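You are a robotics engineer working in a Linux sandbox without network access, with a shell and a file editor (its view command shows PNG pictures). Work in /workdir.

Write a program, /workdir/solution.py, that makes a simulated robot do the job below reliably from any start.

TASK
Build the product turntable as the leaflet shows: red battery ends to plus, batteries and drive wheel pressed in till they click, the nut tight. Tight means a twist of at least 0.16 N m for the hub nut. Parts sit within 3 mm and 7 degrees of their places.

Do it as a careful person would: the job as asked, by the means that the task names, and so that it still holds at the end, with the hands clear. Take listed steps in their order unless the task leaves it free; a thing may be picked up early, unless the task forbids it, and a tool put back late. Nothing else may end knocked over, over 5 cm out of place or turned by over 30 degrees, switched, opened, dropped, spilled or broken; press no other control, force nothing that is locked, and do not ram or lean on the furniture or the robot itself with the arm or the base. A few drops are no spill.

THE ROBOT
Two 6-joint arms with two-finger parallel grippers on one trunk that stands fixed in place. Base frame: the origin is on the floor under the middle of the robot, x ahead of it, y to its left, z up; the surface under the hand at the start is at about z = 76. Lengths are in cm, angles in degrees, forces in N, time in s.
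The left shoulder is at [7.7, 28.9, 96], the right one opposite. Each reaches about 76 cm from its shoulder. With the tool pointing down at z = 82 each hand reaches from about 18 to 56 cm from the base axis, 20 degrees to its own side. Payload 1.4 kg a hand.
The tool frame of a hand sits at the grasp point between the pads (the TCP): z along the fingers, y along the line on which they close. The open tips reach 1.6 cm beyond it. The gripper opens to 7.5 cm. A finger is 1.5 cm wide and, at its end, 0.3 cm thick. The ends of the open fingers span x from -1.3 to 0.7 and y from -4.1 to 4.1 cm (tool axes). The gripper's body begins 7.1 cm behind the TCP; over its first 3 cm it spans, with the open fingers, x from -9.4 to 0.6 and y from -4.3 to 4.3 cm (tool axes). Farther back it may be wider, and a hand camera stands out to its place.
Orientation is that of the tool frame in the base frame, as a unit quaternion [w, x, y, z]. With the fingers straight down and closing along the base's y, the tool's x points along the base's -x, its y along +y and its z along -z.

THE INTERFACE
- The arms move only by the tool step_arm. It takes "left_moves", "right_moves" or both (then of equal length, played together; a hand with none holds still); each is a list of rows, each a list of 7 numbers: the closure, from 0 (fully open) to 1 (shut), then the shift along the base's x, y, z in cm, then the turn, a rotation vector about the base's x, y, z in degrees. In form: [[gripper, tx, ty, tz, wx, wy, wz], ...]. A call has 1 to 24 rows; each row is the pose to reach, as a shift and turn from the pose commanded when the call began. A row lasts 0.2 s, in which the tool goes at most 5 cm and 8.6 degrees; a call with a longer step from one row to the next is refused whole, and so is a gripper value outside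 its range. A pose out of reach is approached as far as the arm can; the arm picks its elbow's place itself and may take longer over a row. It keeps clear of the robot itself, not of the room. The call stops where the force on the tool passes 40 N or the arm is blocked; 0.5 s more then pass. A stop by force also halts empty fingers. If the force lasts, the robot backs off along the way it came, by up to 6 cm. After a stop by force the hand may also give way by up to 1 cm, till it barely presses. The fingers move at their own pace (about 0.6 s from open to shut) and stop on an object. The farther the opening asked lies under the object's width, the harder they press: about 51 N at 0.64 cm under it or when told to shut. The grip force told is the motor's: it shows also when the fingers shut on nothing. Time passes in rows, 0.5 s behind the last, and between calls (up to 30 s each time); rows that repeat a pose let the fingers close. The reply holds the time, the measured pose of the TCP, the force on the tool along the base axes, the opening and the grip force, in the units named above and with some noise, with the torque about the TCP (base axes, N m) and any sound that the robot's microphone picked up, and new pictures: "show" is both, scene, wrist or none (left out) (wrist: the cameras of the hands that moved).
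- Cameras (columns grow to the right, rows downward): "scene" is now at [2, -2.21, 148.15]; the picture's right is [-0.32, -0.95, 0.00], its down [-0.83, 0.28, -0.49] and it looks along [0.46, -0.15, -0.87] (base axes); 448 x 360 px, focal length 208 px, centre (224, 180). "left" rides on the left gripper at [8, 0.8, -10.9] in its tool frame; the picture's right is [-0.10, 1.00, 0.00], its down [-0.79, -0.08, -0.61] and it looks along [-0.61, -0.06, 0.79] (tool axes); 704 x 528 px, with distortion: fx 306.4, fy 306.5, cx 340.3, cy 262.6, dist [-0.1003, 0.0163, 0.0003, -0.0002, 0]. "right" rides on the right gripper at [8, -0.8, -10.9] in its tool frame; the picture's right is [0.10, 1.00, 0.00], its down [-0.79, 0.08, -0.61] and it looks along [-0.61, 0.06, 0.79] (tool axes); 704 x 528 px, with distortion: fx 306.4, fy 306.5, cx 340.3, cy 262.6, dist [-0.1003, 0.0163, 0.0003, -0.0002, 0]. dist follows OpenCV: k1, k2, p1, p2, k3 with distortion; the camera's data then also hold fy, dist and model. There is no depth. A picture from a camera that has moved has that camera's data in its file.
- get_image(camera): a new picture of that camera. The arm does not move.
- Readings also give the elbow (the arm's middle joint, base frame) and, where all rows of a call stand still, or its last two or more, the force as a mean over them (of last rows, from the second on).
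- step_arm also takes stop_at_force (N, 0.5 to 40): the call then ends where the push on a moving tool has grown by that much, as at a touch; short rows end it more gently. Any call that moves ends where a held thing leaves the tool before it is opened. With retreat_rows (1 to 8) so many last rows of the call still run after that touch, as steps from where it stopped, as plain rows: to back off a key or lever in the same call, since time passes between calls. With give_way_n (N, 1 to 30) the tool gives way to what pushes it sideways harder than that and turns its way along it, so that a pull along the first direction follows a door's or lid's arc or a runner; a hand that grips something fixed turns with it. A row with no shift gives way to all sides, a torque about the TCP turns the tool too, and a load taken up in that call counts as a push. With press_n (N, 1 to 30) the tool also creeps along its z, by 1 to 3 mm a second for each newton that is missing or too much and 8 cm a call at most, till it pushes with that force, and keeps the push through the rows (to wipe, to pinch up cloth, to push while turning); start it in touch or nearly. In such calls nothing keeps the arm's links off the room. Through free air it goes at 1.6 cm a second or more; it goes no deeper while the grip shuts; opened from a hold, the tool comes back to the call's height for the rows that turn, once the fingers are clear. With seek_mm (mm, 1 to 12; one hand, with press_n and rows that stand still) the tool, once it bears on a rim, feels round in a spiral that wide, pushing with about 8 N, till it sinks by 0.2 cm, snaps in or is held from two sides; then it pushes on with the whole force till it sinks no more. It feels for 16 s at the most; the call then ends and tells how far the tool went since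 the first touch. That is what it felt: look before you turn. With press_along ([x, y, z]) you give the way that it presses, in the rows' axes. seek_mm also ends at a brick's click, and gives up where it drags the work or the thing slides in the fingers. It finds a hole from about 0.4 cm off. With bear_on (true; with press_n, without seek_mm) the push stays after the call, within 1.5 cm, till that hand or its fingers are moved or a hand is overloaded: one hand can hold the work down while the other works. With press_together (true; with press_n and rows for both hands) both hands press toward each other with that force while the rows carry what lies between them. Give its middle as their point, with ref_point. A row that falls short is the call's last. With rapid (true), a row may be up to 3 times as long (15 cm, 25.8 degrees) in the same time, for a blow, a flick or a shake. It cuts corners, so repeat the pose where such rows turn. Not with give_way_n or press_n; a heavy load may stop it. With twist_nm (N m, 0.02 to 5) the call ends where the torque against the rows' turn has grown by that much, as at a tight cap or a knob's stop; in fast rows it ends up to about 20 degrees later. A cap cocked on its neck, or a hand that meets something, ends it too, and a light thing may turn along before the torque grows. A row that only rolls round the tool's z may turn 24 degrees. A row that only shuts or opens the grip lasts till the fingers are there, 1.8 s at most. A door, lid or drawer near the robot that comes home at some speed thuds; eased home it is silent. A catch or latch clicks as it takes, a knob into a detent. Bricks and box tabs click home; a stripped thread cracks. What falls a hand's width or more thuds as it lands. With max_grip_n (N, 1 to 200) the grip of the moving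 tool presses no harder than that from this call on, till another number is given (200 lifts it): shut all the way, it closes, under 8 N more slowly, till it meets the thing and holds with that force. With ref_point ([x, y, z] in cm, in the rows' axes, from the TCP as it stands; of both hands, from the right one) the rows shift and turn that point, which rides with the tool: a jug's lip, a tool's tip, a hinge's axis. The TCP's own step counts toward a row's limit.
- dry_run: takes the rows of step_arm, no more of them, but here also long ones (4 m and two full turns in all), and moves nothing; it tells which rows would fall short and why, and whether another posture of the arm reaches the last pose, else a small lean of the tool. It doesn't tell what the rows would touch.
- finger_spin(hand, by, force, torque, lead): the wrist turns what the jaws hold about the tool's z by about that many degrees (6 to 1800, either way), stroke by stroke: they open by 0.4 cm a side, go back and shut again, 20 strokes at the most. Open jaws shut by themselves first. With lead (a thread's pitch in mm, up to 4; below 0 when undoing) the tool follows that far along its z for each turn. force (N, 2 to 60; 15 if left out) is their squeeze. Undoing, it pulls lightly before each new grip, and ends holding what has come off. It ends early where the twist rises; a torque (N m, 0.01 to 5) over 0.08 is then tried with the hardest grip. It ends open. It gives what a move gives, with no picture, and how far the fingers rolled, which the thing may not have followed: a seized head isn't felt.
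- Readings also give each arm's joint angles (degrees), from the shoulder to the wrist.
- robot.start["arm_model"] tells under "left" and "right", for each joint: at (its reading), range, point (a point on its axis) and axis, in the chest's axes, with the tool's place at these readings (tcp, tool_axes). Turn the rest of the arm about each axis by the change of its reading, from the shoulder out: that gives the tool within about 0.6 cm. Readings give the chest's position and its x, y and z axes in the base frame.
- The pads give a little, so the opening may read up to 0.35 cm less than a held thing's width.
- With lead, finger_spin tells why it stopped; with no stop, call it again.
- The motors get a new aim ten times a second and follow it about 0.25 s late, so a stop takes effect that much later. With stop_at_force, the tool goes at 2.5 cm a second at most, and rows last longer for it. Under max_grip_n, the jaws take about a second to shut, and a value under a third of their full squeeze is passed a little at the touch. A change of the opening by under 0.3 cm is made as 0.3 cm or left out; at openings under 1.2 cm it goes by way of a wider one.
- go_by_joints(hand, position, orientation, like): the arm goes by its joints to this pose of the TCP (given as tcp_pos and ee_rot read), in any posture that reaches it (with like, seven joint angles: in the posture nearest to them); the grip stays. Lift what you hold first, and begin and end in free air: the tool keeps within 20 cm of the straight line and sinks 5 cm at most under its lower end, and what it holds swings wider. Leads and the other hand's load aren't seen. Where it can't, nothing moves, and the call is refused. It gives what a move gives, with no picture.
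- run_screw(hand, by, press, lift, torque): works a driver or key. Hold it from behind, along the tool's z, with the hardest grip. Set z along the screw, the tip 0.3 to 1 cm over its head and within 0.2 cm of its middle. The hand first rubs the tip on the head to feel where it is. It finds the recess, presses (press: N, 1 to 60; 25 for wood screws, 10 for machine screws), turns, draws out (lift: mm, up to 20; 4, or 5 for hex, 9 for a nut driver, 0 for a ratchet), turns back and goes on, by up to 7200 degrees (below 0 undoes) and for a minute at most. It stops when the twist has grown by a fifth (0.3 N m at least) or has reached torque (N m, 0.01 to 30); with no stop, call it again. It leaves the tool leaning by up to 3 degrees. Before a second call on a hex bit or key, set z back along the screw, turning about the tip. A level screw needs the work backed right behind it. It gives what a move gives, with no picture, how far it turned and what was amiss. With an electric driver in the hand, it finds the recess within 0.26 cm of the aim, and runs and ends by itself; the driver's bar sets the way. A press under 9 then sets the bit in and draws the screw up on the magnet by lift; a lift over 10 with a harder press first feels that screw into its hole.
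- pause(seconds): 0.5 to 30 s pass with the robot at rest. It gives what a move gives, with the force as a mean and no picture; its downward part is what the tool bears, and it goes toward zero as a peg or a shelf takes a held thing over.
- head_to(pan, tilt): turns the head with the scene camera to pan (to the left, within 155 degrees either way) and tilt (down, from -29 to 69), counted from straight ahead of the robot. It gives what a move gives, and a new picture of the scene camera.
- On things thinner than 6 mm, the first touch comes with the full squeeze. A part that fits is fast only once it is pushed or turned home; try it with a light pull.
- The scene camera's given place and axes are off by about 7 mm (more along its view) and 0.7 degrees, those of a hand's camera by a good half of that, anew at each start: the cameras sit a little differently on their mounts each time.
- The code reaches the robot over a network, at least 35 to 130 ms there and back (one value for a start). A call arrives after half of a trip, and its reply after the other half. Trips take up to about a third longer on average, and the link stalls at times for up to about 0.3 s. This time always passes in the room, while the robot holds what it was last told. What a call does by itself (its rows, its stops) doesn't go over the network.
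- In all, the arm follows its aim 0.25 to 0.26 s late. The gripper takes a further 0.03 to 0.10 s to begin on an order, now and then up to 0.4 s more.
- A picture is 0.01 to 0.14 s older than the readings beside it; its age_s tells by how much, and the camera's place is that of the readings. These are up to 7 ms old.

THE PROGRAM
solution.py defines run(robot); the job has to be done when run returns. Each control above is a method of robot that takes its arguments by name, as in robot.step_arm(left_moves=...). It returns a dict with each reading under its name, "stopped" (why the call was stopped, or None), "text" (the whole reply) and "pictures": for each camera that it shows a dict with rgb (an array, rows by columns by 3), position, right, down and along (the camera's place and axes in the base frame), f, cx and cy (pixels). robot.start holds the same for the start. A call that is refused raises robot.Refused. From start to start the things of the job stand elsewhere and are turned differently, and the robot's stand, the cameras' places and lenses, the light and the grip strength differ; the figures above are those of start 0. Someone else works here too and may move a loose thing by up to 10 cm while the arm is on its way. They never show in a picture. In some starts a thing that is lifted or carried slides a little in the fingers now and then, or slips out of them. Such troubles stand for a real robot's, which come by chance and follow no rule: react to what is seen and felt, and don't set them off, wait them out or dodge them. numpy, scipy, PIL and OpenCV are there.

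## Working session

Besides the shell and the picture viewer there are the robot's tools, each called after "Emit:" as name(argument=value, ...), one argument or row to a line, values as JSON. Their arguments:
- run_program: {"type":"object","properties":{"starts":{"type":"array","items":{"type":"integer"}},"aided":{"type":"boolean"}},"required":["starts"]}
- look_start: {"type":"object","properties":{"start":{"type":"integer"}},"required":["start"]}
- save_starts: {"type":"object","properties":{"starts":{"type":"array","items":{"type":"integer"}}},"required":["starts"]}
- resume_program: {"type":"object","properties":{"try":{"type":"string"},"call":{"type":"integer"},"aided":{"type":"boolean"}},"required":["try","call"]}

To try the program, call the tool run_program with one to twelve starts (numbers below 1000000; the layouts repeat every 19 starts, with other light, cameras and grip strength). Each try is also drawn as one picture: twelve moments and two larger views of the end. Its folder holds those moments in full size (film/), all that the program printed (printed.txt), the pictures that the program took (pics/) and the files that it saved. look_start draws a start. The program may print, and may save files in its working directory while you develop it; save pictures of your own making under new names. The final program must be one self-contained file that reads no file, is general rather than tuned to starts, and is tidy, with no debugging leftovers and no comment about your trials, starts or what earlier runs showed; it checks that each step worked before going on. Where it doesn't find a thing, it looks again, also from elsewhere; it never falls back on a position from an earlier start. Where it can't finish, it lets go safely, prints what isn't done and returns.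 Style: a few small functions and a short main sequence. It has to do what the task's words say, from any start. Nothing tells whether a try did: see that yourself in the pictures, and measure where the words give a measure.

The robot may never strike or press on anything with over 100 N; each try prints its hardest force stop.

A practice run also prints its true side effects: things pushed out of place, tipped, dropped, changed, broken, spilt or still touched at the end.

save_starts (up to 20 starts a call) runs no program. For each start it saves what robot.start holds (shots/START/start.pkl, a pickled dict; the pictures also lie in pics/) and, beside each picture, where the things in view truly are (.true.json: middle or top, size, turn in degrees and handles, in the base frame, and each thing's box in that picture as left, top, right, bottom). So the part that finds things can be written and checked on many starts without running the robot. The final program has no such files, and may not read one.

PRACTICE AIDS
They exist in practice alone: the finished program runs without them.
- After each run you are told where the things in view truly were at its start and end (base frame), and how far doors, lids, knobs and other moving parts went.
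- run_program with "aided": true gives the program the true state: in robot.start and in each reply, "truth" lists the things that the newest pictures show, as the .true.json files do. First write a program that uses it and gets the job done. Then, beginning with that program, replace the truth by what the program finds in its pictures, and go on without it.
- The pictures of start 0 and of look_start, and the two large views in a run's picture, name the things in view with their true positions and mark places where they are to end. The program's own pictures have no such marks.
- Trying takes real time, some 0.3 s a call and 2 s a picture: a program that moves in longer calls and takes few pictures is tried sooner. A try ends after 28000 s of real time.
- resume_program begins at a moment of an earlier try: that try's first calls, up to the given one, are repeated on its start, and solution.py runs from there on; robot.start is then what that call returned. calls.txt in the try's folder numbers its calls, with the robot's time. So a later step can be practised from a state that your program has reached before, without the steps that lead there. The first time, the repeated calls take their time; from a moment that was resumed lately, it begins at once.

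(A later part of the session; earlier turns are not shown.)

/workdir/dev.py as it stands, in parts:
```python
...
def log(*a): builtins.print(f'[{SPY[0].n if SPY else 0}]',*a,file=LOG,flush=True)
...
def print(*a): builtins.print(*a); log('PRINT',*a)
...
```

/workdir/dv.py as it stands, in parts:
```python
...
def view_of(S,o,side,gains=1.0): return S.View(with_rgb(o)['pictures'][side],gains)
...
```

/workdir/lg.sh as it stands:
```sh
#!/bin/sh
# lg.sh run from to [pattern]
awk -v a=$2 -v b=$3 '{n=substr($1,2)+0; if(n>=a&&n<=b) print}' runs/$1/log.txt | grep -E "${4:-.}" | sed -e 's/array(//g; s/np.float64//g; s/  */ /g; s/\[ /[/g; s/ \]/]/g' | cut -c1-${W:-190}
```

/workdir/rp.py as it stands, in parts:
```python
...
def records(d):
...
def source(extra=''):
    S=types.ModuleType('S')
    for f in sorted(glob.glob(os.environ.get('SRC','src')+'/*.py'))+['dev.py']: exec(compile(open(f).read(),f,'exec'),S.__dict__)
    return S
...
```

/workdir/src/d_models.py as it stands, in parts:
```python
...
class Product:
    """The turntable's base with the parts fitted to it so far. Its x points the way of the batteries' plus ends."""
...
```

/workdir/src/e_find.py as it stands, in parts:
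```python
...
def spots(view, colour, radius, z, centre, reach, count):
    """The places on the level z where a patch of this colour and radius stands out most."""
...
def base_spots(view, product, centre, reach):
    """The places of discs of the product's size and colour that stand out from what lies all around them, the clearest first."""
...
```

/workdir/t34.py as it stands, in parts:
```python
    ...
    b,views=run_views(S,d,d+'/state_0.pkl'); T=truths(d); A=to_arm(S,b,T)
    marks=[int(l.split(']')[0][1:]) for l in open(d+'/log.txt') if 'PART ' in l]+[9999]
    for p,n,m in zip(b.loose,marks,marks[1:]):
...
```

Emit:
run_program(
  starts=[59,58,62,64,65,66,70,71],
  aided=true,
)

```text
start 59: the program ran to its end; ended at 1366 s after 894 calls; force stops 0; side effects: none; picture: runs/034_start59/film.png
truly, at the start (base frame, cm): turntable base middle [40.5, -4.4, 80.7], turned -90.0 degrees; roller middle [46.6, 17.3, 77.8], turned 163.0 degrees; roller middle [39.1, 7.6, 78.6], turned -1.0 degrees; roller middle [37.6, 11.2, 78.4], turned -88.0 degrees; motor middle [28.4, -4.0, 78.4], turned 11.0 degrees; platter middle [38.0, -29.4, 78.2], turned 12.0 degrees; plinth middle [58.7, -17.7, 78.6], turned 13.0 degrees; battery middle [51.6, 12.0, 78.3], turned 162.0 degrees; battery middle [56.0, -0.6, 77.5], turned -51.0 degrees; drive wheel middle [41.2, 18.7, 77.3], turned -90.0 degrees; hub nut middle [27.1, 8.4, 77.1], turned -14.0 degrees; birch work board middle [42.5, -6.7, 76.4], turned -90.0 degrees; ribbed parts board middle [41.7, 10.6, 77.2], turned -90.0 degrees; demonstration ear block middle [56.5, 48.4, 78.1], turned -90.0 degrees
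truly, at the end (base frame, cm): turntable base middle [40.5, -4.4, 80.7], turned -95.0 degrees; motor middle [40.0, -10.4, 79.2], turned -137.0 degrees; platter middle [40.5, -4.5, 81.7], turned -134.0 degrees; plinth middle [40.5, -4.3, 83.8], turned 14.0 degrees; hub nut middle [40.5, -4.4, 84.1], turned 44.0 degrees; table tripod middle [60.1, -57.8, 94.2], turned -90.0 degrees; demonstration ear block middle [56.5, 48.4, 78.1], turned -90.0 degrees; mobile phone middle [55.3, -65.5, 108.4], turned -112.0 degrees; pocket camera middle [60.0, -60.1, 109.4], turned -112.0 degrees; camera swivel arm middle [60.6, -58.5, 114.3], turned to -0.0 degrees (shut -90.0, open 90.0); camera head middle [60.3, -59.6, 114.6], turned to -0.0 degrees (shut -45.0, open 45.0); ribbed parts board middle [41.7, 10.6, 77.2], turned -90.0 degrees
truly, parts that move: camera head turns from -45 (shut) to 45 (open) degrees: -0 at the start, -0 to -0 on the way, -0 at the end; camera swivel arm turns from -90 (shut) to 90 (open) degrees: -0 at the start, -0 to -0 on the way, -0 at the end; right mouse button slides from 0 (shut) to 1 (open) mm: -0 at the start, -0 to -0 on the way, -0 at the end; mouse wheel turns from 0 (shut) to 360 (open) degrees: -0 at the start, -0 to -0 on the way, -0 at the end
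Trying again: the right arm was stopped: stopped in row 10 (right hand): the held thing left the tool; the commanded pose is now the measured one.
The turntable is built.

start 58: the program ran to its end; ended at 8 s after 4 calls; force stops 0; side effects: none; picture: runs/034_start58/film.png
truly, at the start (base frame, cm): turntable base middle [30.7, -9.4, 80.7], turned 77.0 degrees; roller middle [54.2, -14.7, 76.9], turned -163.0 degrees; roller middle [35.2, 12.4, 77.8], turned 112.0 degrees; roller middle [36.7, 6.1, 78.4], turned 87.0 degrees; motor middle [47.7, 15.0, 78.4], turned 77.0 degrees; platter middle [34.3, -30.7, 78.2], turned -179.0 degrees; plinth middle [51.4, -21.6, 78.9], turned 88.0 degrees; battery middle [34.0, 18.8, 77.3], turned 107.0 degrees; battery middle [41.7, 5.0, 78.3], turned -70.0 degrees; drive wheel middle [39.9, 15.1, 77.3], turned 142.0 degrees; hub nut middle [47.6, -2.0, 77.5], turned 108.0 degrees; ribbed parts board middle [36.2, 7.1, 77.2], turned -90.0 degrees; birch work board middle [37.2, -10.2, 76.4], turned -90.0 degrees; table tripod middle [55.1, -62.8, 94.2], turned -90.0 degrees; mobile phone middle [50.3, -70.5, 108.4], turned -112.0 degrees; pocket camera middle [55.0, -65.1, 109.4], turned -112.0 degrees
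truly, at the end (base frame, cm): turntable base middle [30.7, -9.4, 80.7], turned 77.0 degrees; roller middle [54.2, -14.7, 76.9], turned -163.0 degrees; roller middle [35.2, 12.4, 77.8], turned 112.0 degrees; roller middle [36.7, 6.1, 78.4], turned 87.0 degrees; motor middle [47.7, 15.0, 78.4], turned 77.0 degrees; platter middle [34.3, -30.7, 78.2], turned -179.0 degrees; plinth middle [51.4, -21.6, 78.9], turned 88.0 degrees; battery middle [34.0, 18.8, 77.3], turned 107.0 degrees; battery middle [41.7, 5.0, 78.3], turned -70.0 degrees; drive wheel middle [39.9, 15.1, 77.3], turned 142.0 degrees; hub nut middle [47.6, -2.0, 77.5], turned 108.0 degrees; demonstration ear block middle [51.5, 43.4, 78.1], turned -90.0 degrees; table tripod middle [55.1, -62.8, 94.2], turned -90.0 degrees; mobile phone middle [50.3, -70.5, 108.4], turned -112.0 degrees; pocket camera middle [55.0, -65.1, 109.4], turned -112.0 degrees; camera swivel arm middle [55.6, -63.5, 114.3], turned to -0.0 degrees (shut -90.0, open 90.0)
truly, parts that move: camera swivel arm turns from -90 (shut) to 90 (open) degrees: -0 at the start, -0 to -0 on the way, -0 at the end
Stopped: the base wasn't found. Not done: battery, battery, motor, drive wheel, roller, roller, roller, platter, hub nut, plinth.

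start 62: the program ran to its end; ended at 1081 s after 719 calls; force stops 0; side effects: none; picture: runs/034_start62/film.png
truly, at the start (base frame, cm): turntable base middle [36.2, -13.2, 80.7], turned -90.0 degrees; roller middle [21.5, 3.9, 76.9], turned 38.0 degrees; roller middle [40.5, -0.8, 78.5], turned 4.0 degrees; roller middle [36.9, 7.4, 77.7], turned 170.0 degrees; motor middle [23.9, -12.9, 78.4], turned 27.0 degrees; platter middle [36.6, -41.7, 78.2], turned 170.0 degrees; plinth middle [51.7, -25.6, 78.9], turned 46.0 degrees; battery middle [50.2, 5.0, 77.5], turned -54.0 degrees; battery middle [48.5, -11.6, 77.5], turned -75.0 degrees; drive wheel middle [36.7, 9.9, 77.3], turned -90.0 degrees; hub nut middle [50.9, 11.6, 77.5], turned 123.0 degrees; birch work board middle [38.2, -15.4, 76.4], turned -90.0 degrees; demonstration ear block middle [51.5, 38.4, 78.1], turned -90.0 degrees; ribbed parts board middle [37.2, 1.8, 77.2], turned -90.0 degrees; turntable leaflet middle [72.0, -13.8, 89.3], turned -82.0 degrees
truly, at the end (base frame, cm): turntable base middle [36.2, -13.2, 80.7], turned -92.0 degrees; motor middle [36.0, -19.2, 79.2], turned -107.0 degrees; platter middle [36.2, -13.2, 81.7], turned -123.0 degrees; plinth middle [36.2, -13.2, 83.8], turned 105.0 degrees; hub nut middle [36.2, -13.2, 84.1], turned -128.0 degrees; demonstration ear block middle [51.5, 38.4, 78.1], turned -90.0 degrees; table tripod middle [55.1, -67.8, 94.2], turned -90.0 degrees; birch work board middle [38.2, -15.5, 76.4], turned -90.0 degrees; camera cable middle [66.4, -63.1, 89.2]
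truly, parts that move: right mouse button slides from 0 (shut) to 1 (open) mm: -0 at the start, -0 to -0 on the way, -0 at the end; camera swivel arm turns from -90 (shut) to 90 (open) degrees: -0 at the start, -0 to -0 on the way, -0 at the end; mouse wheel turns from 0 (shut) to 360 (open) degrees: -0 at the start, -0 to -0 on the way, -0 at the end; left mouse button slides from 0 (shut) to 1 (open) mm: -0 at the start, -0 to -0 on the way, -0 at the end
The turntable is built.

start 64: the program ran to its end; ended at 2076 s after 1719 calls; force stops 0; side effects: none; picture: runs/034_start64/film.png
truly, at the start (base frame, cm): turntable base middle [35.5, -11.8, 80.7], turned -90.0 degrees; roller middle [23.3, -1.0, 77.8], turned 17.0 degrees; roller middle [30.1, 11.6, 77.8], turned -156.0 degrees; roller middle [40.7, 4.3, 78.6], turned 40.0 degrees; motor middle [50.8, 11.6, 78.4], turned -14.0 degrees; platter middle [47.1, -36.0, 78.2], turned 169.0 degrees; plinth middle [47.5, -21.8, 78.9], turned -90.0 degrees; battery middle [50.8, -12.8, 77.5], turned -64.0 degrees; battery middle [44.5, 0.5, 78.3], turned 13.0 degrees; drive wheel middle [36.0, 11.3, 77.3], turned -90.0 degrees; hub nut middle [23.8, -9.7, 77.5], turned -16.0 degrees; birch work board middle [37.5, -14.0, 76.4], turned -90.0 degrees; ribbed parts board middle [36.5, 3.2, 77.2], turned -90.0 degrees; demonstration ear block middle [51.5, 38.4, 78.1], turned -90.0 degrees; turntable leaflet middle [72.0, 2.3, 89.3], turned -104.0 degrees
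truly, at the end (base frame, cm): turntable base middle [35.5, -11.8, 80.7], turned -98.0 degrees; motor middle [34.7, -17.7, 79.2], turned -3.0 degrees; platter middle [35.5, -11.9, 81.7], turned 132.0 degrees; plinth middle [35.5, -11.9, 83.8], turned -124.0 degrees; demonstration ear block middle [51.5, 38.4, 78.1], turned -90.0 degrees; table tripod middle [55.1, -67.8, 94.2], turned -90.0 degrees; birch work board middle [37.5, -14.0, 76.4], turned -90.0 degrees; pocket camera middle [55.0, -70.1, 109.4], turned -112.0 degrees; mobile phone middle [50.3, -75.5, 108.4], turned -112.0 degrees; camera swivel arm middle [55.6, -68.5, 114.3], turned to -0.0 degrees (shut -90.0, open 90.0); camera head middle [55.3, -69.6, 114.6], turned to -0.0 degrees (shut -45.0, open 45.0); camera cable middle [66.4, -63.1, 89.2]
truly, parts that move: right mouse button slides from 0 (shut) to 1 (open) mm: -0 at the start, -0 to -0 on the way, -0 at the end; camera swivel arm turns from -90 (shut) to 90 (open) degrees: -0 at the start, -0 to -0 on the way, -0 at the end; camera head turns from -45 (shut) to 45 (open) degrees: -0 at the start, -0 to -0 on the way, -0 at the end; ear plug case lid turns from 0 (shut) to 170 (open) degrees: 26 at the start, 26 to 26 on the way, 26 at the end; mouse wheel turns from 0 (shut) to 360 (open) degrees: -0 at the start, -0 to -0 on the way, -0 at the end; left mouse button slides from 0 (shut) to 1 (open) mm: -0 at the start, -0 to -0 on the way, -0 at the end
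Trying again: the motor doesn't go into its place.
Trying again: the motor doesn't go into its place.
Trying again: the roller doesn't go into its place.
Trying again: the right arm's aim is out of reach.
Trying again: the right arm's aim is out of reach.
Trying again: the right arm's aim is out of reach.
Trying again: the hub nut isn't where it was.
Trying again: the right arm's aim is out of reach.
The turntable is built.

start 65: the program ran to its end; ended at 1170 s after 766 calls; force stops 0; side effects: none; picture: runs/034_start65/film.png
truly, at the start (base frame, cm): turntable base middle [45.4, -7.4, 80.7], turned -90.0 degrees; roller middle [56.2, -12.8, 77.8], turned -75.0 degrees; roller middle [41.1, 15.5, 77.8], turned 1.0 degrees; roller middle [47.0, 10.2, 78.4], turned -83.0 degrees; motor middle [41.7, 17.8, 78.4], turned -94.0 degrees; platter middle [38.8, -30.9, 78.2], turned 22.0 degrees; plinth middle [31.1, -12.5, 78.6], turned 98.0 degrees; battery middle [53.2, 0.1, 77.5], turned 16.0 degrees; drive wheel middle [50.0, 16.4, 77.3], turned 172.0 degrees; hub nut middle [61.6, 8.1, 77.5], turned -37.0 degrees; ribbed parts board middle [46.5, 7.6, 77.2], turned -90.0 degrees; birch work board middle [47.3, -9.7, 76.4], turned -90.0 degrees; table tripod middle [65.1, -62.8, 94.2], turned -90.0 degrees; mobile phone middle [60.3, -70.5, 108.4], turned -112.0 degrees
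truly, at the end (base frame, cm): turntable base middle [45.4, -7.2, 80.7], turned -101.0 degrees; motor middle [44.4, -13.1, 79.2], turned 104.0 degrees; platter middle [45.4, -7.3, 81.7], turned -164.0 degrees; plinth middle [45.4, -7.4, 83.8], turned -152.0 degrees; hub nut middle [45.4, -7.2, 84.1], turned -86.0 degrees; demonstration ear block middle [61.5, 43.4, 78.1], turned -90.0 degrees; table tripod middle [65.1, -62.8, 94.2], turned -90.0 degrees; mobile phone middle [60.3, -70.5, 108.4], turned -112.0 degrees
truly, parts that move: right mouse button slides from 0 (shut) to 1 (open) mm: -0 at the start, -0 to -0 on the way, -0 at the end; left mouse button slides from 0 (shut) to 1 (open) mm: -0 at the start, -0 to -0 on the way, -0 at the end; mouse wheel turns from 0 (shut) to 360 (open) degrees: -0 at the start, -0 to -0 on the way, -0 at the end
The turntable is built.

start 66: the program ran to its end; ended at 1700 s after 1123 calls; force stops 0; side effects: none; picture: runs/034_start66/film.png
truly, at the start (base frame, cm): turntable base middle [36.4, -0.7, 80.7], turned -174.0 degrees; roller middle [28.5, 21.1, 77.8], turned -59.0 degrees; roller middle [39.8, 17.1, 78.4], turned -130.0 degrees; roller middle [42.4, 12.6, 78.5], turned -117.0 degrees; motor middle [52.6, 24.8, 78.4], turned -92.0 degrees; platter middle [44.3, -25.0, 78.2], turned 15.0 degrees; plinth middle [57.9, -5.5, 78.9], turned -129.0 degrees; battery middle [56.1, 17.1, 77.5], turned -49.0 degrees; battery middle [34.2, 8.3, 77.5], turned 6.0 degrees; drive wheel middle [42.8, 22.6, 77.3], turned -175.0 degrees; hub nut middle [55.8, 7.3, 77.5], turned -120.0 degrees; ribbed parts board middle [41.7, 14.8, 77.2], turned -84.0 degrees; birch work board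 middle [44.4, -2.2, 76.4], turned -84.0 degrees
truly, at the end (base frame, cm): turntable base middle [36.4, -0.5, 80.7], turned -176.0 degrees; motor middle [30.5, -0.9, 79.2], turned -149.0 degrees; platter middle [36.4, -0.5, 81.7], turned 165.0 degrees; plinth middle [36.5, -0.4, 83.8], turned -96.0 degrees; hub nut middle [36.4, -0.5, 84.1], turned 78.0 degrees; mobile phone middle [55.3, -60.5, 108.4], turned -112.0 degrees; table tripod middle [60.1, -52.8, 94.2], turned -90.0 degrees; pocket camera middle [60.0, -55.1, 109.4], turned -112.0 degrees; demonstration ear block middle [56.5, 53.4, 78.1], turned -90.0 degrees; camera swivel arm middle [60.6, -53.5, 114.3], turned to -0.0 degrees (shut -90.0, open 90.0); camera head middle [60.3, -54.6, 114.6], turned to -0.0 degrees (shut -45.0, open 45.0); ribbed parts board middle [41.7, 14.8, 77.2], turned -84.0 degrees
truly, parts that move: camera swivel arm turns from -90 (shut) to 90 (open) degrees: -0 at the start, -0 to -0 on the way, -0 at the end; right mouse button slides from 0 (shut) to 1 (open) mm: -0 at the start, -0 to -0 on the way, -0 at the end; left mouse button slides from 0 (shut) to 1 (open) mm: -0 at the start, -0 to -0 on the way, -0 at the end; mouse wheel turns from 0 (shut) to 360 (open) degrees: -0 at the start, -0 to -0 on the way, -0 at the end; camera head turns from -45 (shut) to 45 (open) degrees: -0 at the start, -0 to -0 on the way, -0 at the end
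Trying again: the left arm doesn't get to its aim.
Trying again: the battery isn't held as it should be.
Trying again: the left arm was stopped: stopped in row 3 (left hand): the held thing left the tool; the commanded pose is now the measured one.
Trying again: the motor is held askew.
Trying again: the plinth is held askew.
The turntable is built.

start 70: the program ran to its end; ended at 1568 s after 1067 calls; force stops 0; side effects: none; picture: runs/034_start70/film.png
truly, at the start (base frame, cm): turntable base middle [45.5, -1.8, 80.7], turned -90.0 degrees; roller middle [35.3, 19.3, 77.8], turned -57.0 degrees; roller middle [47.1, 11.5, 78.5], turned 57.0 degrees; roller middle [46.9, 15.8, 78.5], turned -52.0 degrees; motor middle [39.3, 27.0, 77.2], turned 2.0 degrees; platter middle [38.7, -24.4, 78.2], turned 25.0 degrees; plinth middle [61.9, -1.2, 78.9], turned -126.0 degrees; battery middle [60.9, 9.9, 77.5], turned 81.0 degrees; battery middle [62.9, 15.7, 77.3], turned 1.0 degrees; drive wheel middle [44.1, 22.2, 77.3], turned -110.0 degrees; hub nut middle [53.2, 22.9, 77.5], turned -102.0 degrees; ribbed parts board middle [46.5, 13.2, 77.2], turned -90.0 degrees; birch work board middle [47.5, -4.0, 76.4], turned -90.0 degrees; demonstration ear block middle [61.5, 48.4, 78.1], turned -90.0 degrees
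truly, at the end (base frame, cm): turntable base middle [45.6, -1.5, 80.7], turned -93.0 degrees; motor middle [45.4, -7.4, 79.2], turned 133.0 degrees; platter middle [45.6, -1.5, 81.7], turned 7.0 degrees; plinth middle [45.6, -1.5, 83.8], turned -71.0 degrees; hub nut middle [45.6, -1.5, 84.1], turned -133.0 degrees; demonstration ear block middle [61.5, 48.4, 78.1], turned -90.0 degrees; mobile phone middle [60.3, -65.5, 108.4], turned -112.0 degrees; table tripod middle [65.1, -57.8, 94.2], turned -90.0 degrees; ribbed parts board middle [46.5, 13.2, 77.2], turned -90.0 degrees; pocket camera middle [65.0, -60.1, 109.4], turned -112.0 degrees
truly, parts that move: right mouse button slides from 0 (shut) to 1 (open) mm: -0 at the start, -0 to -0 on the way, -0 at the end; mouse wheel turns from 0 (shut) to 360 (open) degrees: -0 at the start, -0 to -0 on the way, -0 at the end; camera swivel arm turns from -90 (shut) to 90 (open) degrees: -0 at the start, -0 to -0 on the way, -0 at the end
Trying again: the battery doesn't come to rest over its place.
Trying again: the motor is held askew.
The turntable is built.

start 71: the program ran to its end; ended at 1524 s after 1221 calls; force stops 0; side effects: none; picture: runs/034_start71/film.png
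truly, at the start (base frame, cm): turntable base middle [40.2, -9.8, 80.7], turned -90.0 degrees; roller middle [28.5, -9.3, 77.8], turned -94.0 degrees; roller middle [38.2, 4.5, 78.6], turned 55.0 degrees; roller middle [43.8, 4.0, 78.4], turned -147.0 degrees; motor middle [28.5, -17.1, 78.4], turned 98.0 degrees; platter middle [54.8, -30.2, 78.2], turned 180.0 degrees; plinth middle [58.0, -14.7, 78.7], turned -43.0 degrees; battery middle [55.0, 3.1, 77.5], turned -178.0 degrees; battery middle [28.4, 5.8, 77.5], turned -72.0 degrees; drive wheel middle [40.7, 13.3, 77.3], turned -90.0 degrees; hub nut middle [56.0, -6.1, 77.5], turned -140.0 degrees; birch work board middle [42.2, -12.0, 76.4], turned -90.0 degrees; demonstration ear block middle [56.5, 43.4, 78.1], turned -90.0 degrees; ribbed parts board middle [41.2, 5.2, 77.2], turned -90.0 degrees
truly, at the end (base frame, cm): turntable base middle [40.4, -9.8, 80.7], turned -102.0 degrees; roller middle [45.0, -13.7, 80.2], turned 140.0 degrees; roller middle [41.6, -3.9, 80.2], turned -102.0 degrees; motor middle [39.2, -15.7, 79.2], turned 24.0 degrees; platter middle [40.3, -9.9, 81.7], turned 149.0 degrees; plinth middle [40.3, -10.0, 83.8], turned -179.0 degrees; battery middle [38.0, -8.1, 78.7], turned -102.0 degrees; battery middle [43.2, -9.2, 78.8], turned -102.0 degrees; drive wheel middle [39.2, -15.7, 80.5], turned 57.0 degrees; demonstration ear block middle [56.5, 43.4, 78.1], turned -90.0 degrees; table tripod middle [60.1, -62.8, 94.2], turned -90.0 degrees; mobile phone middle [55.3, -70.5, 108.4], turned -112.0 degrees; pocket camera middle [60.0, -65.1, 109.4], turned -112.0 degrees; camera swivel arm middle [60.6, -63.5, 114.3], turned to -0.0 degrees (shut -90.0, open 90.0); birch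 work board middle [42.2, -12.0, 76.4], turned -90.0 degrees; camera head middle [60.3, -64.6, 114.6], turned to -0.0 degrees (shut -45.0, open 45.0)
truly, parts that move: camera head turns from -45 (shut) to 45 (open) degrees: -0 at the start, -0 to -0 on the way, -0 at the end; camera swivel arm turns from -90 (shut) to 90 (open) degrees: -0 at the start, -0 to -0 on the way, -0 at the end; right mouse button slides from 0 (shut) to 1 (open) mm: -0 at the start, -0 to -0 on the way, -0 at the end; mouse wheel turns from 0 (shut) to 360 (open) degrees: -0 at the start, -0 to -0 on the way, -0 at the end; left mouse button slides from 0 (shut) to 1 (open) mm: -0 at the start, -0 to -0 on the way, -0 at the end
Trying again: the roller doesn't go into its place.
Trying again: the roller doesn't go into its place.
The turntable is built.
```

```bash
cd /workdir && cp -r src old/src_034
cat > pk.py <<'E'
"""pk.py RUN : pecks per fitting"""
import glob,re,sys
for d in sorted(glob.glob(f'runs/{sys.argv[1]}*')):
    out=[];last=None
    for l in open(d+'/log.txt'):
        m=re.match(r'\[(\d+)\] peck (\d+) ([a-z ]+) aim',l)
        if m:
            if m[2]=='0': out.append([f'{m[3][:3]}@{m[1]}',0])
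            out[-1][1]=int(m[2])+1
        elif 'PRINT' in l: out.append(['!'+l.split(']')[0][1:]+':'+l.split('PRINT')[1].replace('Trying again: the ','').strip()[:34],None])
    print(d[5:],' '.join(a if n is None else f'{a}:{n}' for a,n in out), [l.split('cpu')[1].strip() for l in open(d+'/log.txt') if 'STATE' in l][-1:])
E
python pk.py 034; cat runs/034_start58/log.txt; ls runs/034_start58/pics
```

```text
034_start58 !4:Stopped: the base wasn't found. No []
034_start59 !42:right arm was stopped: stopped in  bat@100:2 bat@146:1 mot@180:1 dri@218:1 rol@280:1 rol@313:1 rol@349:2 pla@405:10 hub@535:9 pli@889:1 !893:The turntable is built. ['189 wall 1685']
034_start62 bat@57:1 bat@90:1 mot@129:1 dri@165:1 rol@198:1 rol@255:1 rol@317:1 pla@349:3 hub@418:4 pli@714:1 !718:The turntable is built. ['126 wall 1422']
034_start64 bat@58:1 bat@92:2 mot@142:10 mot@251:10 !346:motor doesn't go into its place. mot@389:10 mot@500:10 !613:motor doesn't go into its place. mot@654:10 mot@798:8 dri@941:1 rol@977:10 rol@1071:10 !1151:roller doesn't go into its place. rol@1191:1 rol@1227:1 rol@1263:2 pla@1309:2 !1333:right arm's aim is out of reach. !1345:right arm's aim is out of reach. !1357:right arm's aim is out of reach. !1374:hub nut isn't where it was. !1387:right arm's aim is out of reach. hub@1422:4 pli@1703:2 !1718:The turntable is built. ['235 wall 2770']
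034_start65 bat@90:1 bat@125:1 mot@189:1 dri@217:2 rol@268:1 rol@303:2 rol@344:1 pla@389:8 hub@499:1 pli@761:1 !765:The turntable is built. ['159 wall 1537']
034_start66 !39:left arm doesn't get to its aim. !59:battery isn't held as it should be bat@163:1 !183:left arm was stopped: stopped in r bat@244:2 mot@289:10 !383:motor is held askew. mot@424:3 dri@476:1 rol@514:1 rol@546:1 rol@578:1 pla@619:2 hub@676:10 hub@776:2 !1021:plinth is held askew. pli@1068:5 !1122:The turntable is built. ['259 wall 2135']
034_start70 bat@53:2 !95:battery doesn't come to rest over  bat@137:1 bat@185:1 mot@247:10 !366:motor is held askew. mot@408:2 dri@455:1 rol@494:2 rol@534:1 rol@563:2 pla@610:4 hub@687:9 pli@1051:2 !1066:The turntable is built. ['204 wall 2032']
034_start71 bat@57:1 bat@96:1 mot@129:4 dri@197:1 rol@232:1 rol@272:10 rol@371:10 !457:roller doesn't go into its place. rol@501:10 rol@601:10 !685:roller doesn't go into its place. rol@730:2 rol@771:3 pla@827:3 hub@891:3 pli@1168:5 !1220:The turntable is built. ['175 wall 1900']
[4] PRINT Stopped: the base wasn't found. Not done: battery, battery, motor, drive wheel, roller, roller, roller, platter, hub nut, plinth.
000_left.json
000_left.png
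000_right.json
000_right.png
000_scene.json
000_scene.png
002_scene.json
002_scene.png
003_scene.json
003_scene.png
004_scene.json
004_scene.png
```

```bash
cd /workdir && python - <<'E'
import cv2,glob,numpy as np
f=sorted(glob.glob('runs/034_start58/pics/*scene.png'))[-3:]
cv2.imwrite('v/a.png',np.hstack([cv2.imread(x) for x in f]))
E
```

```text
(no output)
```

View /workdir/v/a.png

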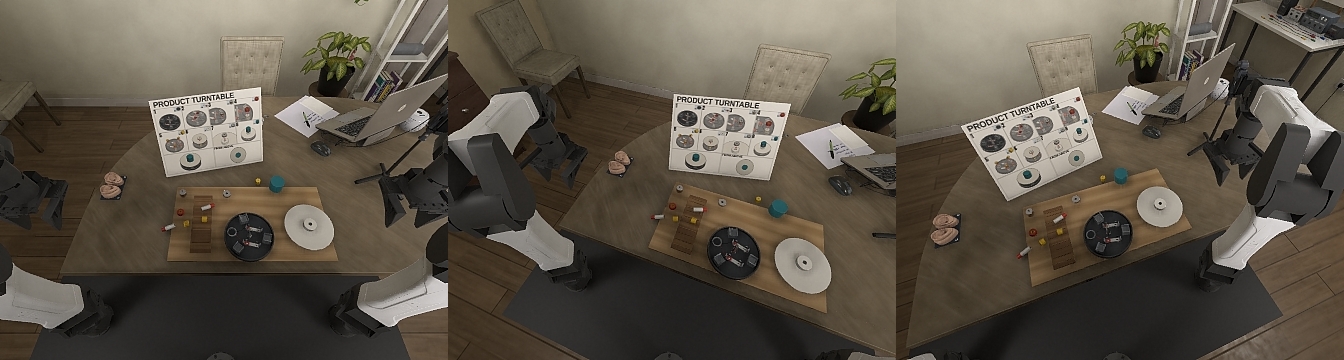

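```bash
cd /workdir && cat > b1.py <<'E'
from dv import *
S=source(); Z=S.Z
for d in sorted(glob.glob('runs/03[0-9]_*')):
    rec=records(d); B=[t for k,a,o in rec[:8] for t in o.get('truth') or [] if t['name']=='turntable base']
    for k,a,o in rec[:8]:
        if k=='head_to' and B:
            v=view_of(S,o,'scene'); p=S.base_spots(v,S.Product(),np.array([48,0,76.8]),28)
            print(d[5:],a['pan'],[(np.round(x[:2]-B[0]['centre'][:2],1)) for x in p], S.spots(v,S.DARK,8.5,78.3,np.array([48,0,76.8]),28,6) if not p else '')
E
python b1.py 2>&1 | cut -c1-220
```

```text
030_start21 0 [array([ 0.5, -0.2])] 
030_start22 0 [array([ 0.4, -0.5])] 
030_start23 0 [array([ 0. , -0.7])] 
030_start25 0 [array([ 2.2, -1.1])] 
030_start27 0 [array([ 0.4, -0.2])] 
030_start29 0 [array([ 0.6, -2. ])] 
030_start30 0 [array([-2.7,  1.6])] 
030_start31 0 [array([0. , 1.1])] 
030_start32 0 [array([ 0.9, -0.4])] 
030_start33 0 [array([ 1.4, -0.8])] 
030_start36 0 [array([ 0.1, -1.4])] 
030_start37 0 [array([ 1.1, -1.8])] 
031_start0 10 [array([0.7, 1.7]), array([16.9, 20.9])] 
032_start40 0 [array([-0.7, -0.8])] 
032_start41 0 [array([1.6, 0.1])] 
032_start42 0 [array([ 0.6, -2.5])] 
032_start44 0 [array([2.2, 0.1])] 
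032_start48 0 [array([-0.6, -1.4])] 
032_start49 0 [array([2.1, 2.8])] 
032_start50 0 [array([ 0. , -0.7])] 
032_start56 0 [array([-1.3, -1.2])] 
034_start58 0 [] (array([[ 26. ,  -7. ,  78.3],
       [ 54.8, -16. ,  78.3],
       [ 48.2,  27.8,  78.3],
       [ 75.8, -28. ,  78.3]]), array([0.23, 0.13, 0.13, 0.11], dtype=float32))
034_start58 20 [] (array([[ 26. ,  -7.6,  78.3],
       [ 54.2, -16. ,  78.3],
       [ 47.6,  27.8,  78.3],
       [ 75.8, -28. ,  78.3]]), array([0.24, 0.14, 0.13, 0.11], dtype=float32))
034_start58 -20 [] (array([[ 26.6,  -7.6,  78.3],
       [ 48.8,  27.8,  78.3],
       [ 54.8, -16.6,  78.3],
       [ 75.8, -28. ,  78.3]]), array([0.23, 0.13, 0.13, 0.11], dtype=float32))
034_start59 0 [array([ 1.1, -0.2])] 
034_start62 0 [array([ 0., -1.])] 
034_start64 0 [array([ 1.3, -0.6])] 
034_start65 0 [array([ 1.6, -0.2])] 
034_start66 0 [array([-3.2,  2.7]), array([22. , -3.3])] 
034_start70 0 [array([ 0.9, -1. ])] 
034_start71 0 [array([ 0.2, -2. ])] 
```

```bash
cd /workdir && W=200 ./lg.sh 034_start64 100 346 'plan|peck|width|fused' | sed 's/ray \[[^]]*\]//' ; W=200 ./lg.sh 034_start64 120 175 'hold|miss|sink' | head -30
```

```text
[103] peck 1 battery aim [-0.06 -0.] at [-0.11 -0. 0.56] chance 0.83 err [0.04 -0. -0.04]  [([-1.2, 2.7, 2.]), 3), ([-1.1, -2.7, 2.3]), 9)]
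[113] fused [50.69 10.48 77.93] [0. -0.02 1.] 0.6 [([50.8, 11.6, 78.4], -14.0, 0)]
[113] plan motor to 0 right grip 6 take 2.3 end 2.9 total 5.3 direct 5.3 [34.9 -19.14 78.71] [0.01 0. 1.]
[124] width 2.35 2.5
[142] peck 0 motor aim [0. -0.] at [-0.21 0.06 -0.15] chance 0.27 err [0.04 -0.02 0.23]  [([5.9, 0.1, 2.5]), 3)]
[154] peck 1 motor aim [0.02 -0.01] at [-0.2 0.04 -0.14] chance 0.45 err [0.08 -0.03 0.51]  [([5.9, 0.1, 2.5]), 4)]
[165] peck 2 motor aim [-0.01 0.01] at [-0.2 0.05 -0.15] chance 0.46 err [0.07 -0.03 0.6]  [([5.9, 0.1, 2.5]), 3)]
[175] peck 3 motor aim [-0.01 -0.01] at [-0.19 0.06 -0.15] chance 0.37 err [0.05 -0.03 0.69]  [([5.9, 0.1, 2.5]), 3)]
[185] peck 4 motor aim [-0.01 -0.01] at [-0.2 0.04 -0.15] chance 0.34 err [0.05 -0.03 0.73]  [([5.9, 0.1, 2.5]), 3)]
[196] peck 5 motor aim [-0. -0.02] at [-0.2 0.05 -0.15] chance 0.21 err [0.04 -0.03 0.8]  [([5.9, 0.1, 2.5]), 3)]
[206] peck 6 motor aim [-0. 0.02] at [-0.2 0.05 -0.14] chance 0.27 err [0.04 -0.03 0.79]  [([5.9, 0.1, 2.5]), 4)]
[216] peck 7 motor aim [-0.02 -0.01] at [-0.2 0.05 -0.14] chance 0.15 err [0.02 -0.02 0.84]  [([5.9, 0.1, 2.5]), 4)]
[227] peck 8 motor aim [0.23 -0.04] at [-0.18 0.07 -0.14] chance 0.17 err [0.01 -0.02 0.88]  [([5.9, 0.1, 2.5]), 3)]
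[237] peck 9 motor aim [0.28 -0.03] at [-0.19 0.07 -0.14] chance 0.10 err [-0.02 -0.01 0.93]  [([5.9, 0.1, 2.5]), 3)]
[251] peck 0 motor aim [-0. -0.] at [-0.2 0.05 -0.15] chance 0.33 err [0.03 -0.01 0.22]  [([5.9, 0.1, 2.5]), 3)]
[262] peck 1 motor aim [0.02 -0.01] at [-0.19 0.04 -0.15] chance 0.49 err [0.07 -0.02 0.52]  [([5.9, 0.1, 2.5]), 3)]
[272] peck 2 motor aim [-0. -0.01] at [-0.19 0.05 -0.15] chance 0.40 err [0.05 -0.03 0.64]  [([5.9, 0.1, 2.5]), 3)]
[282] peck 3 motor aim [0.01 -0.01] at [-0.19 0.04 -0.15] chance 0.39 err [0.04 -0.04 0.69]  [([5.9, 0.1, 2.5]), 3)]
[292] peck 4 motor aim [0.02 -0.01] at [-0.18 0.06 -0.15] chance 0.34 err [0.03 -0.04 0.71]  [([5.9, 0.1, 2.5]), 3)]
[303] peck 5 motor aim [-0.01 -0.02] at [-0.19 0.04 -0.15] chance 0.28 err [-0. -0.04 0.79]  [([5.8, 0.1, 2.5]), 3)]
[314] peck 6 motor aim [0.08 -0.01] at [-0.19 0.05 -0.15] chance 0.19 err [-0.01 -0.04 0.83]  [([5.8, 0.1, 2.5]), 3)]
[325] peck 7 motor aim [0.27 0.01] at [-0.15 0.08 -0.17] chance 0.13 err [-0.05 -0.04 0.92]  [([5.9, 0.1, 2.5]), 2)]
[335] peck 8 motor aim [0.26 -0.01] at [-0.19 0.05 -0.16] chance 0.15 err [-0.05 -0.06 0.91]  [([5.9, 0.1, 2.5]), 3)]
[345] peck 9 motor aim [0.34 0.09] at [-0.17 0.07 -0.16] chance 0.15 err [-0.06 -0.06 0.92]  [([5.9, 0.1, 2.5]), 3)]
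[126] hold 0.86 [0.08 0.04 -0.03 0.62 -1. -0.02] [-0.7 0.04 2.19]
[129] hold 0.98 [-0. -0. -0.04 0.09 0.08 0.] [-0.72 0.04 2.22]
[132] hold 0.94 [0.03 -0. 0.01 0.07 -0.75 0.] [-0.72 0.03 2.16]
[132] miss [0.19 -0.35 -0.36] [-0.49 1.26 -0.74] [([6.2, -0.3, 3.8]), 7)]
[136] sink 1.0 [0.11 -0.13 0.77] [0.7 0. 0.3]
[137] sink 0.5 [-0.02 0.1 0.47] [0.3 0.3 1.7]
[138] sink 0.0 [0.08 0.06 -0.09] [-0.4 1.7 0.1]
[139] sink -0.5 [0.08 0.07 -0.2] [-0.1 -0.3 4.8]
[140] sink -1.0 [0.04 0.17 -0.26] [-3.3 -1.8 9.3]
[141] sink -1.5 [0.02 0.18 -0.33] [-0.8 -4.2 10.3]
[142] hold 0.96 [0. 0. 0.04 0.07 -0.26 -0.] [-0.71 0.04 2.14]
[145] hold 0.95 [0.02 0. -0.01 0.06 -0.39 0.] [-0.75 0.04 2.17]
[145] miss [0.14 0.06 -0.3] [0.5 0.72 -0.1] [([6.2, 0.1, 3.6]), 6)]
[149] sink 0.75 [-0.02 -0.1 0.57] [0.3 -0.5 1.6]
[150] sink 0.25 [0.04 0.07 0.42] [-0.6 0. 2.5]
[151] sink -0.25 [0.07 0.05 -0.26] [0.6 0.7 3.9]
[152] sink -0.75 [0.11 0.09 -0.3] [1.2 -2.5 5.8]
[153] sink -1.25 [0.09 0.13 -0.35] [-0.5 -3.1 8.5]
[154] hold 0.96 [-0.01 0. 0.03 0.03 0.07 -0.] [-0.72 0.04 2.14]
[157] hold 0.96 [0.01 0.01 -0.01 0.06 -0.15 0.] [-0.74 0.05 2.17]
[157] miss [0.05 0.14 -0.25] [0.24 0.41 0.12] [([6.1, 0.2, 3.7]), 5)]
[160] sink 0.75 [0.02 -0.08 0.57] [-1.6 -0.2 2.2]
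[161] sink 0.25 [0.12 0.12 0.24] [0.4 0.2 1.9]
[162] sink -0.25 [0.1 0.02 -0.23] [-0.6 0.3 2.7]
[163] sink -0.75 [0.11 0.11 -0.27] [-3.4 -1.9 5.5]
[164] sink -1.25 [0.11 0.12 -0.32] [-2.7 -3.3 8.4]
[165] hold 0.95 [-0. -0. 0.03 0.03 -0.15 -0.] [-0.72 0.04 2.14]
[168] hold 0.94 [0. 0. -0.01 0.04 0.02 0.] [-0.74 0.05 2.17]
[168] miss [0.04 0.11 -0.26] [0.26 0.32 0.18] [([6.1, 0.1, 3.6]), 5)]
[170] sink 0.75 [0.08 -0.02 0.54] [1.2 -0.9 0.1]
```

```bash
cd /workdir && f(){ W=230 ./lg.sh 034_start$1 $2 $3 'plan|peck|width' | sed -e 's/ aim/ a/; s/chance //; s/peck //' | awk '{ if (NR>3) sub(/ray \[[^]]*\]/,""); print }' | head -${4:-8}; echo; }; f 64 950 1151 9; f 71 240 457 10 | sed 's/\[(\[2.[789], 5.*), (/(/'; f 66 255 383 12; f 70 195 366 14 | tail -12
```

```text
[953] plan roller to 0 right grip 0 take 0.7 end 5.4 total 6.1 direct 6.1 [40.27 -15.87 80.12] [-0.87 0.49 0.]
[962] width 1.7 1.8
[977] 0 roller a [-0.01 0.02] at [-0.18 0.15 0.11] 0.63 err [0.05 -0.03 0.03] ray [-0.63 0.3 -0.72] [([2.99, 5.25, 3.4]), 9)]
[987] 1 roller a [0.04 -0.03] at [-0.17 0.14 0.12] 0.71 err [0.07 -0.04 0.02]  [([2.99, 5.25, 3.4]), 9)]
[995] 2 roller a [0.09 -0.05] at [-0.21 0.07 0.14] 0.67 err [0.09 -0.05 0.01]  [([2.89, 5.15, 3.4]), 9)]
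[1004] 3 roller a [0.13 -0.07] at [-0.17 0.13 0.14] 0.72 err [0.11 -0.06 0.01]  [([2.99, 5.25, 3.4]), 9)]
[1012] 4 roller a [0.14 -0.08] at [-0.14 0.15 0.15] 0.69 err [0.13 -0.07 0.02]  [([2.99, 5.25, 3.4]), 9)]
[1020] 5 roller a [0.16 -0.1] at [-0.14 0.15 0.16] 0.66 err [0.16 -0.07 0.03]  [([2.99, 5.25, 3.4]), 9)]
[1029] 6 roller a [0.19 -0.11] at [-0.15 0.15 0.16] 0.64 err [0.17 -0.08 0.04]  [([2.99, 5.25, 3.4]), 8)]

[241] plan roller to 0 left grip 0 take 0.0 end 5.3 total 5.3 direct 5.3 [40.15 -3.23 80.26] [-0.01 1. 0.]
[256] width 1.72 1.8
[272] 0 roller a [0.01 0.01] at [-0.06 0.19 0.06] 0.72 err [0.01 -0.06 0.03] ray [0.07 0.67 -0.74] [([-6.1, -0.1, 3.7]), 9), ([2.8, 5.4, 3.4]), 0)]
[284] 1 roller a [0.01 -0.05] at [0.19 0.2 0.06] 0.45 err [-0.04 -0.18 0.13]  [([-5.9, -0.1, 3.7]), 10), ([2.8, 5.4, 3.4]), 0)]
[295] 2 roller a [0.01 -0.03] at [0.2 0.2 0.06] 0.40 err [-0.05 -0.29 0.22]  [([-5.9, -0.1, 3.7]), 10), ([2.8, 5.4, 3.4]), 0)]
[304] 3 roller a [0.02 -0.03] at [0.2 0.21 0.06] 0.43 err [-0.05 -0.33 0.24]  [([-5.9, -0.1, 3.7]), 10), ([2.8, 5.4, 3.4]), 0)]
[313] 4 roller a [-0. -0.05] at [0.2 0.21 0.06] 0.44 err [-0.04 -0.34 0.25]  [([-5.9, -0.1, 3.7]), 10), ([2.8, 5.4, 3.4]), 0)]
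[322] 5 roller a [0.01 -0.08] at [0.19 0.2 0.06] 0.37 err [-0.03 -0.37 0.27]  [([-5.9, -0.1, 3.7]), 10), ([2.8, 5.4, 3.4]), 0)]
[331] 6 roller a [-0. -0.07] at [0.18 0.2 0.06] 0.37 err [-0.03 -0.39 0.29]  [([-5.9, -0.1, 3.7]), 10), ([2.8, 5.4, 3.4]), 0)]
[340] 7 roller a [-0.01 -0.08] at [0.17 0.2 0.06] 0.40 err [-0.03 -0.4 0.29]  [([-5.9, -0.1, 3.7]), 10), ([2.8, 5.4, 3.4]), 0)]

[264] plan motor to 0 left grip 4 take 0.1 end 1.5 total 1.7 direct 1.7 [30.07 -1.37 78.55] [-0. 0.01 1.]
[271] width 2.35 2.5
[289] 0 motor a [-0. -0.] at [0. 0.01 0.7] 0.05 err [-0.02 -0.01 0.04] ray [0.18 0.1 -0.98] [([5.92, -0.12, 3.2]), 15)]
[301] 1 motor a [0.04 -0.] at [0.02 0.06 0.68] 0.05 err [-0.04 -0. 0.11]  [([5.93, -0.02, 3.2]), 14)]
[312] 2 motor a [0.08 -0.05] at [0.07 0.09 0.65] 0.01 err [-0.03 0.02 0.19]  [([5.93, -0.02, 3.2]), 14)]
[322] 3 motor a [0.05 -0.13] at [-0.02 -0.01 0.71] 0.02 err [-0.04 0.01 0.19]  [([5.82, -0.11, 3.3]), 15)]
[333] 4 motor a [0.13 -0.14] at [0.02 0.06 0.68] 0.02 err [-0.04 0.01 0.19]  [([5.93, -0.02, 3.2]), 15)]
[343] 5 motor a [0.15 -0.18] at [0.06 0.07 0.66] 0.02 err [-0.04 0.02 0.2]  [([5.93, -0.02, 3.2]), 15)]
[353] 6 motor a [0.12 -0.23] at [0.04 -0.36 0.85] 0.00 err [-0.05 0.03 0.18]  [([5.89, -0.42, 3.4]), 16)]
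[362] 7 motor a [0.16 -0.18] at [0.06 0.06 0.66] 0.00 err [-0.06 0.02 0.19]  [([5.93, -0.02, 3.2]), 15)]
[371] 8 motor a [0.14 -0.22] at [-0.03 0.01 0.7] 0.00 err [-0.06 0.02 0.19]  [([5.82, -0.11, 3.3]), 15)]
[380] 9 motor a [0.19 -0.24] at [0.1 0.08 0.65] 0.00 err [-0.05 0.02 0.2]  [([5.93, -0.02, 3.2]), 14)]

[231] width 2.34 2.5
[247] 0 motor a [0. 0.] at [0.09 0.05 0.03] 0.65 err [-0.07 -0.03 0.1]  [([5.9, -0. , 2.5]), 0)]
[257] 1 motor a [0.02 0.] at [0.05 0.03 0.71] 0.00 err [-0.09 -0.01 0.12]  [([5.9, -0. , 3.2]), 13)]
[268] 2 motor a [0.06 -0.02] at [0.09 0.03 0.68] 0.00 err [-0.09 -0.01 0.15]  [([5.9, -0. , 3.2]), 14)]
[285] 3 motor a [0.03 -0.07] at [-0.13 0.1 0.77] 0.00 err [-0.09 -0. 0.15]  [([5.7, 0.1, 3.3]), 14)]
[295] 4 motor a [0.08 -0.09] at [0.12 0.03 0.66] 0.00 err [-0.08 -0.01 0.16]  [([6. , -0. , 3.2]), 15)]
[310] 5 motor a [0.04 -0.13] at [-0.01 0.04 0.69] 0.00 err [-0.1 -0.02 0.17]  [([5.8, -0. , 3.2]), 15)]
[320] 6 motor a [0.09 -0.15] at [-0.1 0.02 0.73] 0.00 err [-0.12 -0.02 0.17]  [([5.7, -0. , 3.3]), 15)]
[332] 7 motor a [0.07 -0.18] at [-0.01 0.04 0.7] 0.00 err [-0.12 -0.04 0.18]  [([5.8, -0. , 3.2]), 15)]
[345] 8 motor a [0.19 0.04] at [0.22 0.04 0.6] 0.00 err [-0.12 -0.06 0.2]  [([6. , -0. , 3.1]), 15)]
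[363] 9 motor a [0.17 0.08] at [0.15 0.03 0.64] 0.00 err [-0.13 -0.07 0.21]  [([6. , -0. , 3.2]), 15)]
```

```bash
cd /workdir && f(){ W=230 ./lg.sh 034_start$1 $2 $3 'plan|peck|width' | sed -e 's/ aim/ a/; s/chance //; s/peck //' | awk '{ if (NR>3) sub(/ray \[[^]]*\]/,""); print }' | head -${4:-8}; echo; }; f 59 500 620 11; f 66 640 790 14; f 70 650 790 11; f 59 360 500 12
```

```text
[507] plan hub nut to 0 left grip 9 take 0.1 end 0.8 total 0.9 direct 0.9 [39.99 -4.35 84.91] [-0.01 -0.01 1.]
[517] width 2.9 2.95
[535] 0 hub nut a [0. -0.01] at [-0.06 -0.02 0.29] 0.60 err [0. 0. -0.1] ray [0. 0.06 -1.] [([0.1, -0.3, 8.8]), 11)]
[547] 1 hub nut a [0.03 0.01] at [-0. -0.31 0.28] 0.01 err [-0.03 -0.05 0.26]  [([0.2, -0.4, 8.8]), 10)]
[562] 2 hub nut a [0.07 0.14] at [-0.02 -0.04 0.27] 0.17 err [-0.02 -0.07 0.28]  [([0.2, -0.2, 8.7]), 8)]
[574] 3 hub nut a [0.11 0.18] at [0.19 0.06 0.29] 0.01 err [0.03 -0.08 0.38]  [([0.2, -0.2, 8.7]), 9)]
[587] 4 hub nut a [-0.01 0.25] at [-0.16 0.12 0.24] 0.00 err [-0.01 -0.07 0.41]  [([-0. , -0.1, 8.7]), 8)]
[599] 5 hub nut a [0.06 0.28] at [0.32 0.18 0.28] 0.00 err [-0. -0.06 0.41]  [([0.2, -0.1, 8.7]), 9)]
[612] 6 hub nut a [0.07 0.28] at [0.36 0.11 0.26] 0.00 err [0.02 -0.05 0.41]  [([0.3, -0.2, 8.7]), 8)]

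[651] plan hub nut to 0 left grip 7 take 0.8 end 0.3 total 1.1 direct 1.1 [36.13 -0.78 84.88] [0. -0.01 1.]
[661] width 2.9 2.95
[676] 0 hub nut a [-0.01 -0.] at [-0. 0.05 0.25] 0.52 err [0.02 0.01 0.01] ray [-0.27 -0.31 -0.91] [([0., 0., 8.]), 0)]
[685] 1 hub nut a [0. 0.] at [-0. 0.04 0.26] 0.57 err [0.03 0.02 0.01]  [([0., 0., 8.]), 0)]
[697] 2 hub nut a [0.02 0.01] at [-0.02 0.05 0.26] 0.55 err [0.04 0.03 0.02]  [([0., 0., 8.]), 0)]
[706] 3 hub nut a [0.02 0.] at [-0.03 0.06 0.26] 0.53 err [0.05 0.04 0.05]  [([0., 0., 8.]), 0)]
[716] 4 hub nut a [0.03 0.01] at [0.01 0.04 0.25] 0.53 err [0.06 0.05 0.06]  [([0., 0., 8.]), 0)]
[726] 5 hub nut a [0.02 0.01] at [0. 0.04 0.25] 0.52 err [0.07 0.05 0.07]  [([0., 0., 8.]), 0)]
[736] 6 hub nut a [0.02 -0.01] at [-0.02 0.03 0.26] 0.48 err [0.08 0.06 0.09]  [([0., 0., 8.]), 0)]
[745] 7 hub nut a [0. -0.02] at [-0. 0.05 0.25] 0.46 err [0.08 0.07 0.11]  [([0., 0., 8.]), 0)]
[754] 8 hub nut a [0. -0.02] at [-0.01 0.02 0.26] 0.43 err [0.09 0.07 0.13]  [([0., 0., 8.]), 0)]
[762] 9 hub nut a [-0. -0.03] at [-0.02 0.01 0.26] 0.42 err [0.09 0.08 0.13]  [([0., 0., 8.]), 0)]
[776] 0 hub nut a [0.01 -0.] at [0.15 -0.06 0.9] 0.01 err [-0.01 -0.06 -0.16]  [([0.19, -0.12, 8.7]), 1)]
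[786] 1 hub nut a [-0.04 0.09] at [-0.04 0.01 0.27] 0.81 err [0.01 -0.05 -0.18]  [([0., 0., 8.]), 0)]

[653] 3 platter a [0.02 0.15] at [0.01 0.04 -0.07] 0.92 err [-0.03 -0.06 0.08] ray [0.5 0.22 -0.84] [([-0.1, 0. , 4.9]), 0)]
[662] plan hub nut to 0 left grip 7 take 0.3 end 0.4 total 0.7 direct 0.7 [45.34 -1.47 84.88] [0.01 -0.02 1.]
[672] width 2.88 2.95
[687] 0 hub nut a [0. -0.01] at [0.1 -0.08 0.29] 0.44 err [0.01 -0. 0.02]  [([0., 0., 8.]), 0)]
[698] 1 hub nut a [0. 0.] at [0.09 -0.07 0.29] 0.49 err [0.02 -0. 0.03]  [([0., 0., 8.]), 0)]
[707] 2 hub nut a [0.01 -0.] at [0.09 -0.07 0.29] 0.50 err [0.03 -0.01 0.04]  [([0., 0., 8.]), 0)]
[716] 3 hub nut a [-0. 0.] at [0.06 -0.05 0.3] 0.48 err [0.04 -0.02 0.06]  [([0., 0., 8.]), 0)]
[730] 4 hub nut a [0. -0.01] at [0.05 -0.07 0.29] 0.46 err [0.05 -0.02 0.08]  [([0., 0., 8.]), 0)]
[745] 5 hub nut a [-0.01 -0.01] at [0.01 -0.01 0.3] 0.37 err [0.08 -0.04 0.11]  [([0., 0., 8.]), 0)]
[755] 6 hub nut a [-0.2 0.13] at [0.02 0.01 0.3] 0.33 err [0.1 -0.06 0.15]  [([0., 0., 8.]), 0)]
[763] 7 hub nut a [-0.24 0.15] at [-0.23 0.12 0.93] 0.00 err [-0.05 0.04 -0.25]  [([-0.3 , 0.08, 8.6]), 1)]

[360] 1 roller a [-0.05 -0.02] at [0.22 0.08 0.07] 0.80 err [-0.08 -0.02 0.02] ray [0.63 0.27 -0.73] [([2.8, 5.3, 3.4]), 22), ([2.7, -5.2, 3.4]), 10), ([-6. , 0.1, 3.4]), 22)]
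[370] plan platter to 0 right grip 4 take 0.0 end 0.0 total 0.0 direct 0.0 [40.09 -4.49 81.91] [0. 0.01 1.]
[380] width 4.3 4.4
[405] 0 platter a [-0.01 -0.01] at [-0.03 0. 2.03] 0.00 err [0.03 0.02 0.11]  [([-0.2, -0.1, 7.]), 1)]
[413] 1 platter a [-0.09 -0.1] at [-0.09 -0.02 2.04] 0.00 err [0.03 0.03 0.12]  [([-0.2, -0.1, 7.]), 1)]
[422] 2 platter a [-0.01 -0.17] at [-0.05 -0.09 2.04] 0.00 err [0.03 0.02 0.12]  [([-0.2, -0.2, 7.]), 0)]
[430] 3 platter a [0.1 0.07] at [0.04 0.05 2.03] 0.00 err [0.03 0.02 0.12]  [([-0.1, 0. , 7.]), 0)]
[447] 4 platter a [-0.18 -0.03] at [-0.16 0.01 2.07] 0.00 err [0.03 0.02 0.12]  [([-0.2, -0.1, 7.]), 1)]
[459] 5 platter a [0.06 -0.21] at [-0.04 -0.05 2.04] 0.00 err [0.03 0.02 0.12]  [([-0.1, -0.1, 7.]), 1)]
[467] 6 platter a [0.12 0.11] at [0.04 0.16 2.1] 0.00 err [0.02 0.02 0.12]  [([-0.2, -0.1, 7.]), 0)]
[476] 7 platter a [0.15 -0.18] at [0.02 -0.13 2.05] 0.00 err [0.02 0.02 0.12]  [([-0. , -0.3, 7.1]), 0)]
[486] 8 platter a [0.23 -0.01] at [0.19 -0.04 2.05] 0.00 err [-0.01 0.02 0.12]  [([-0. , -0.3, 7.1]), 1)]
```

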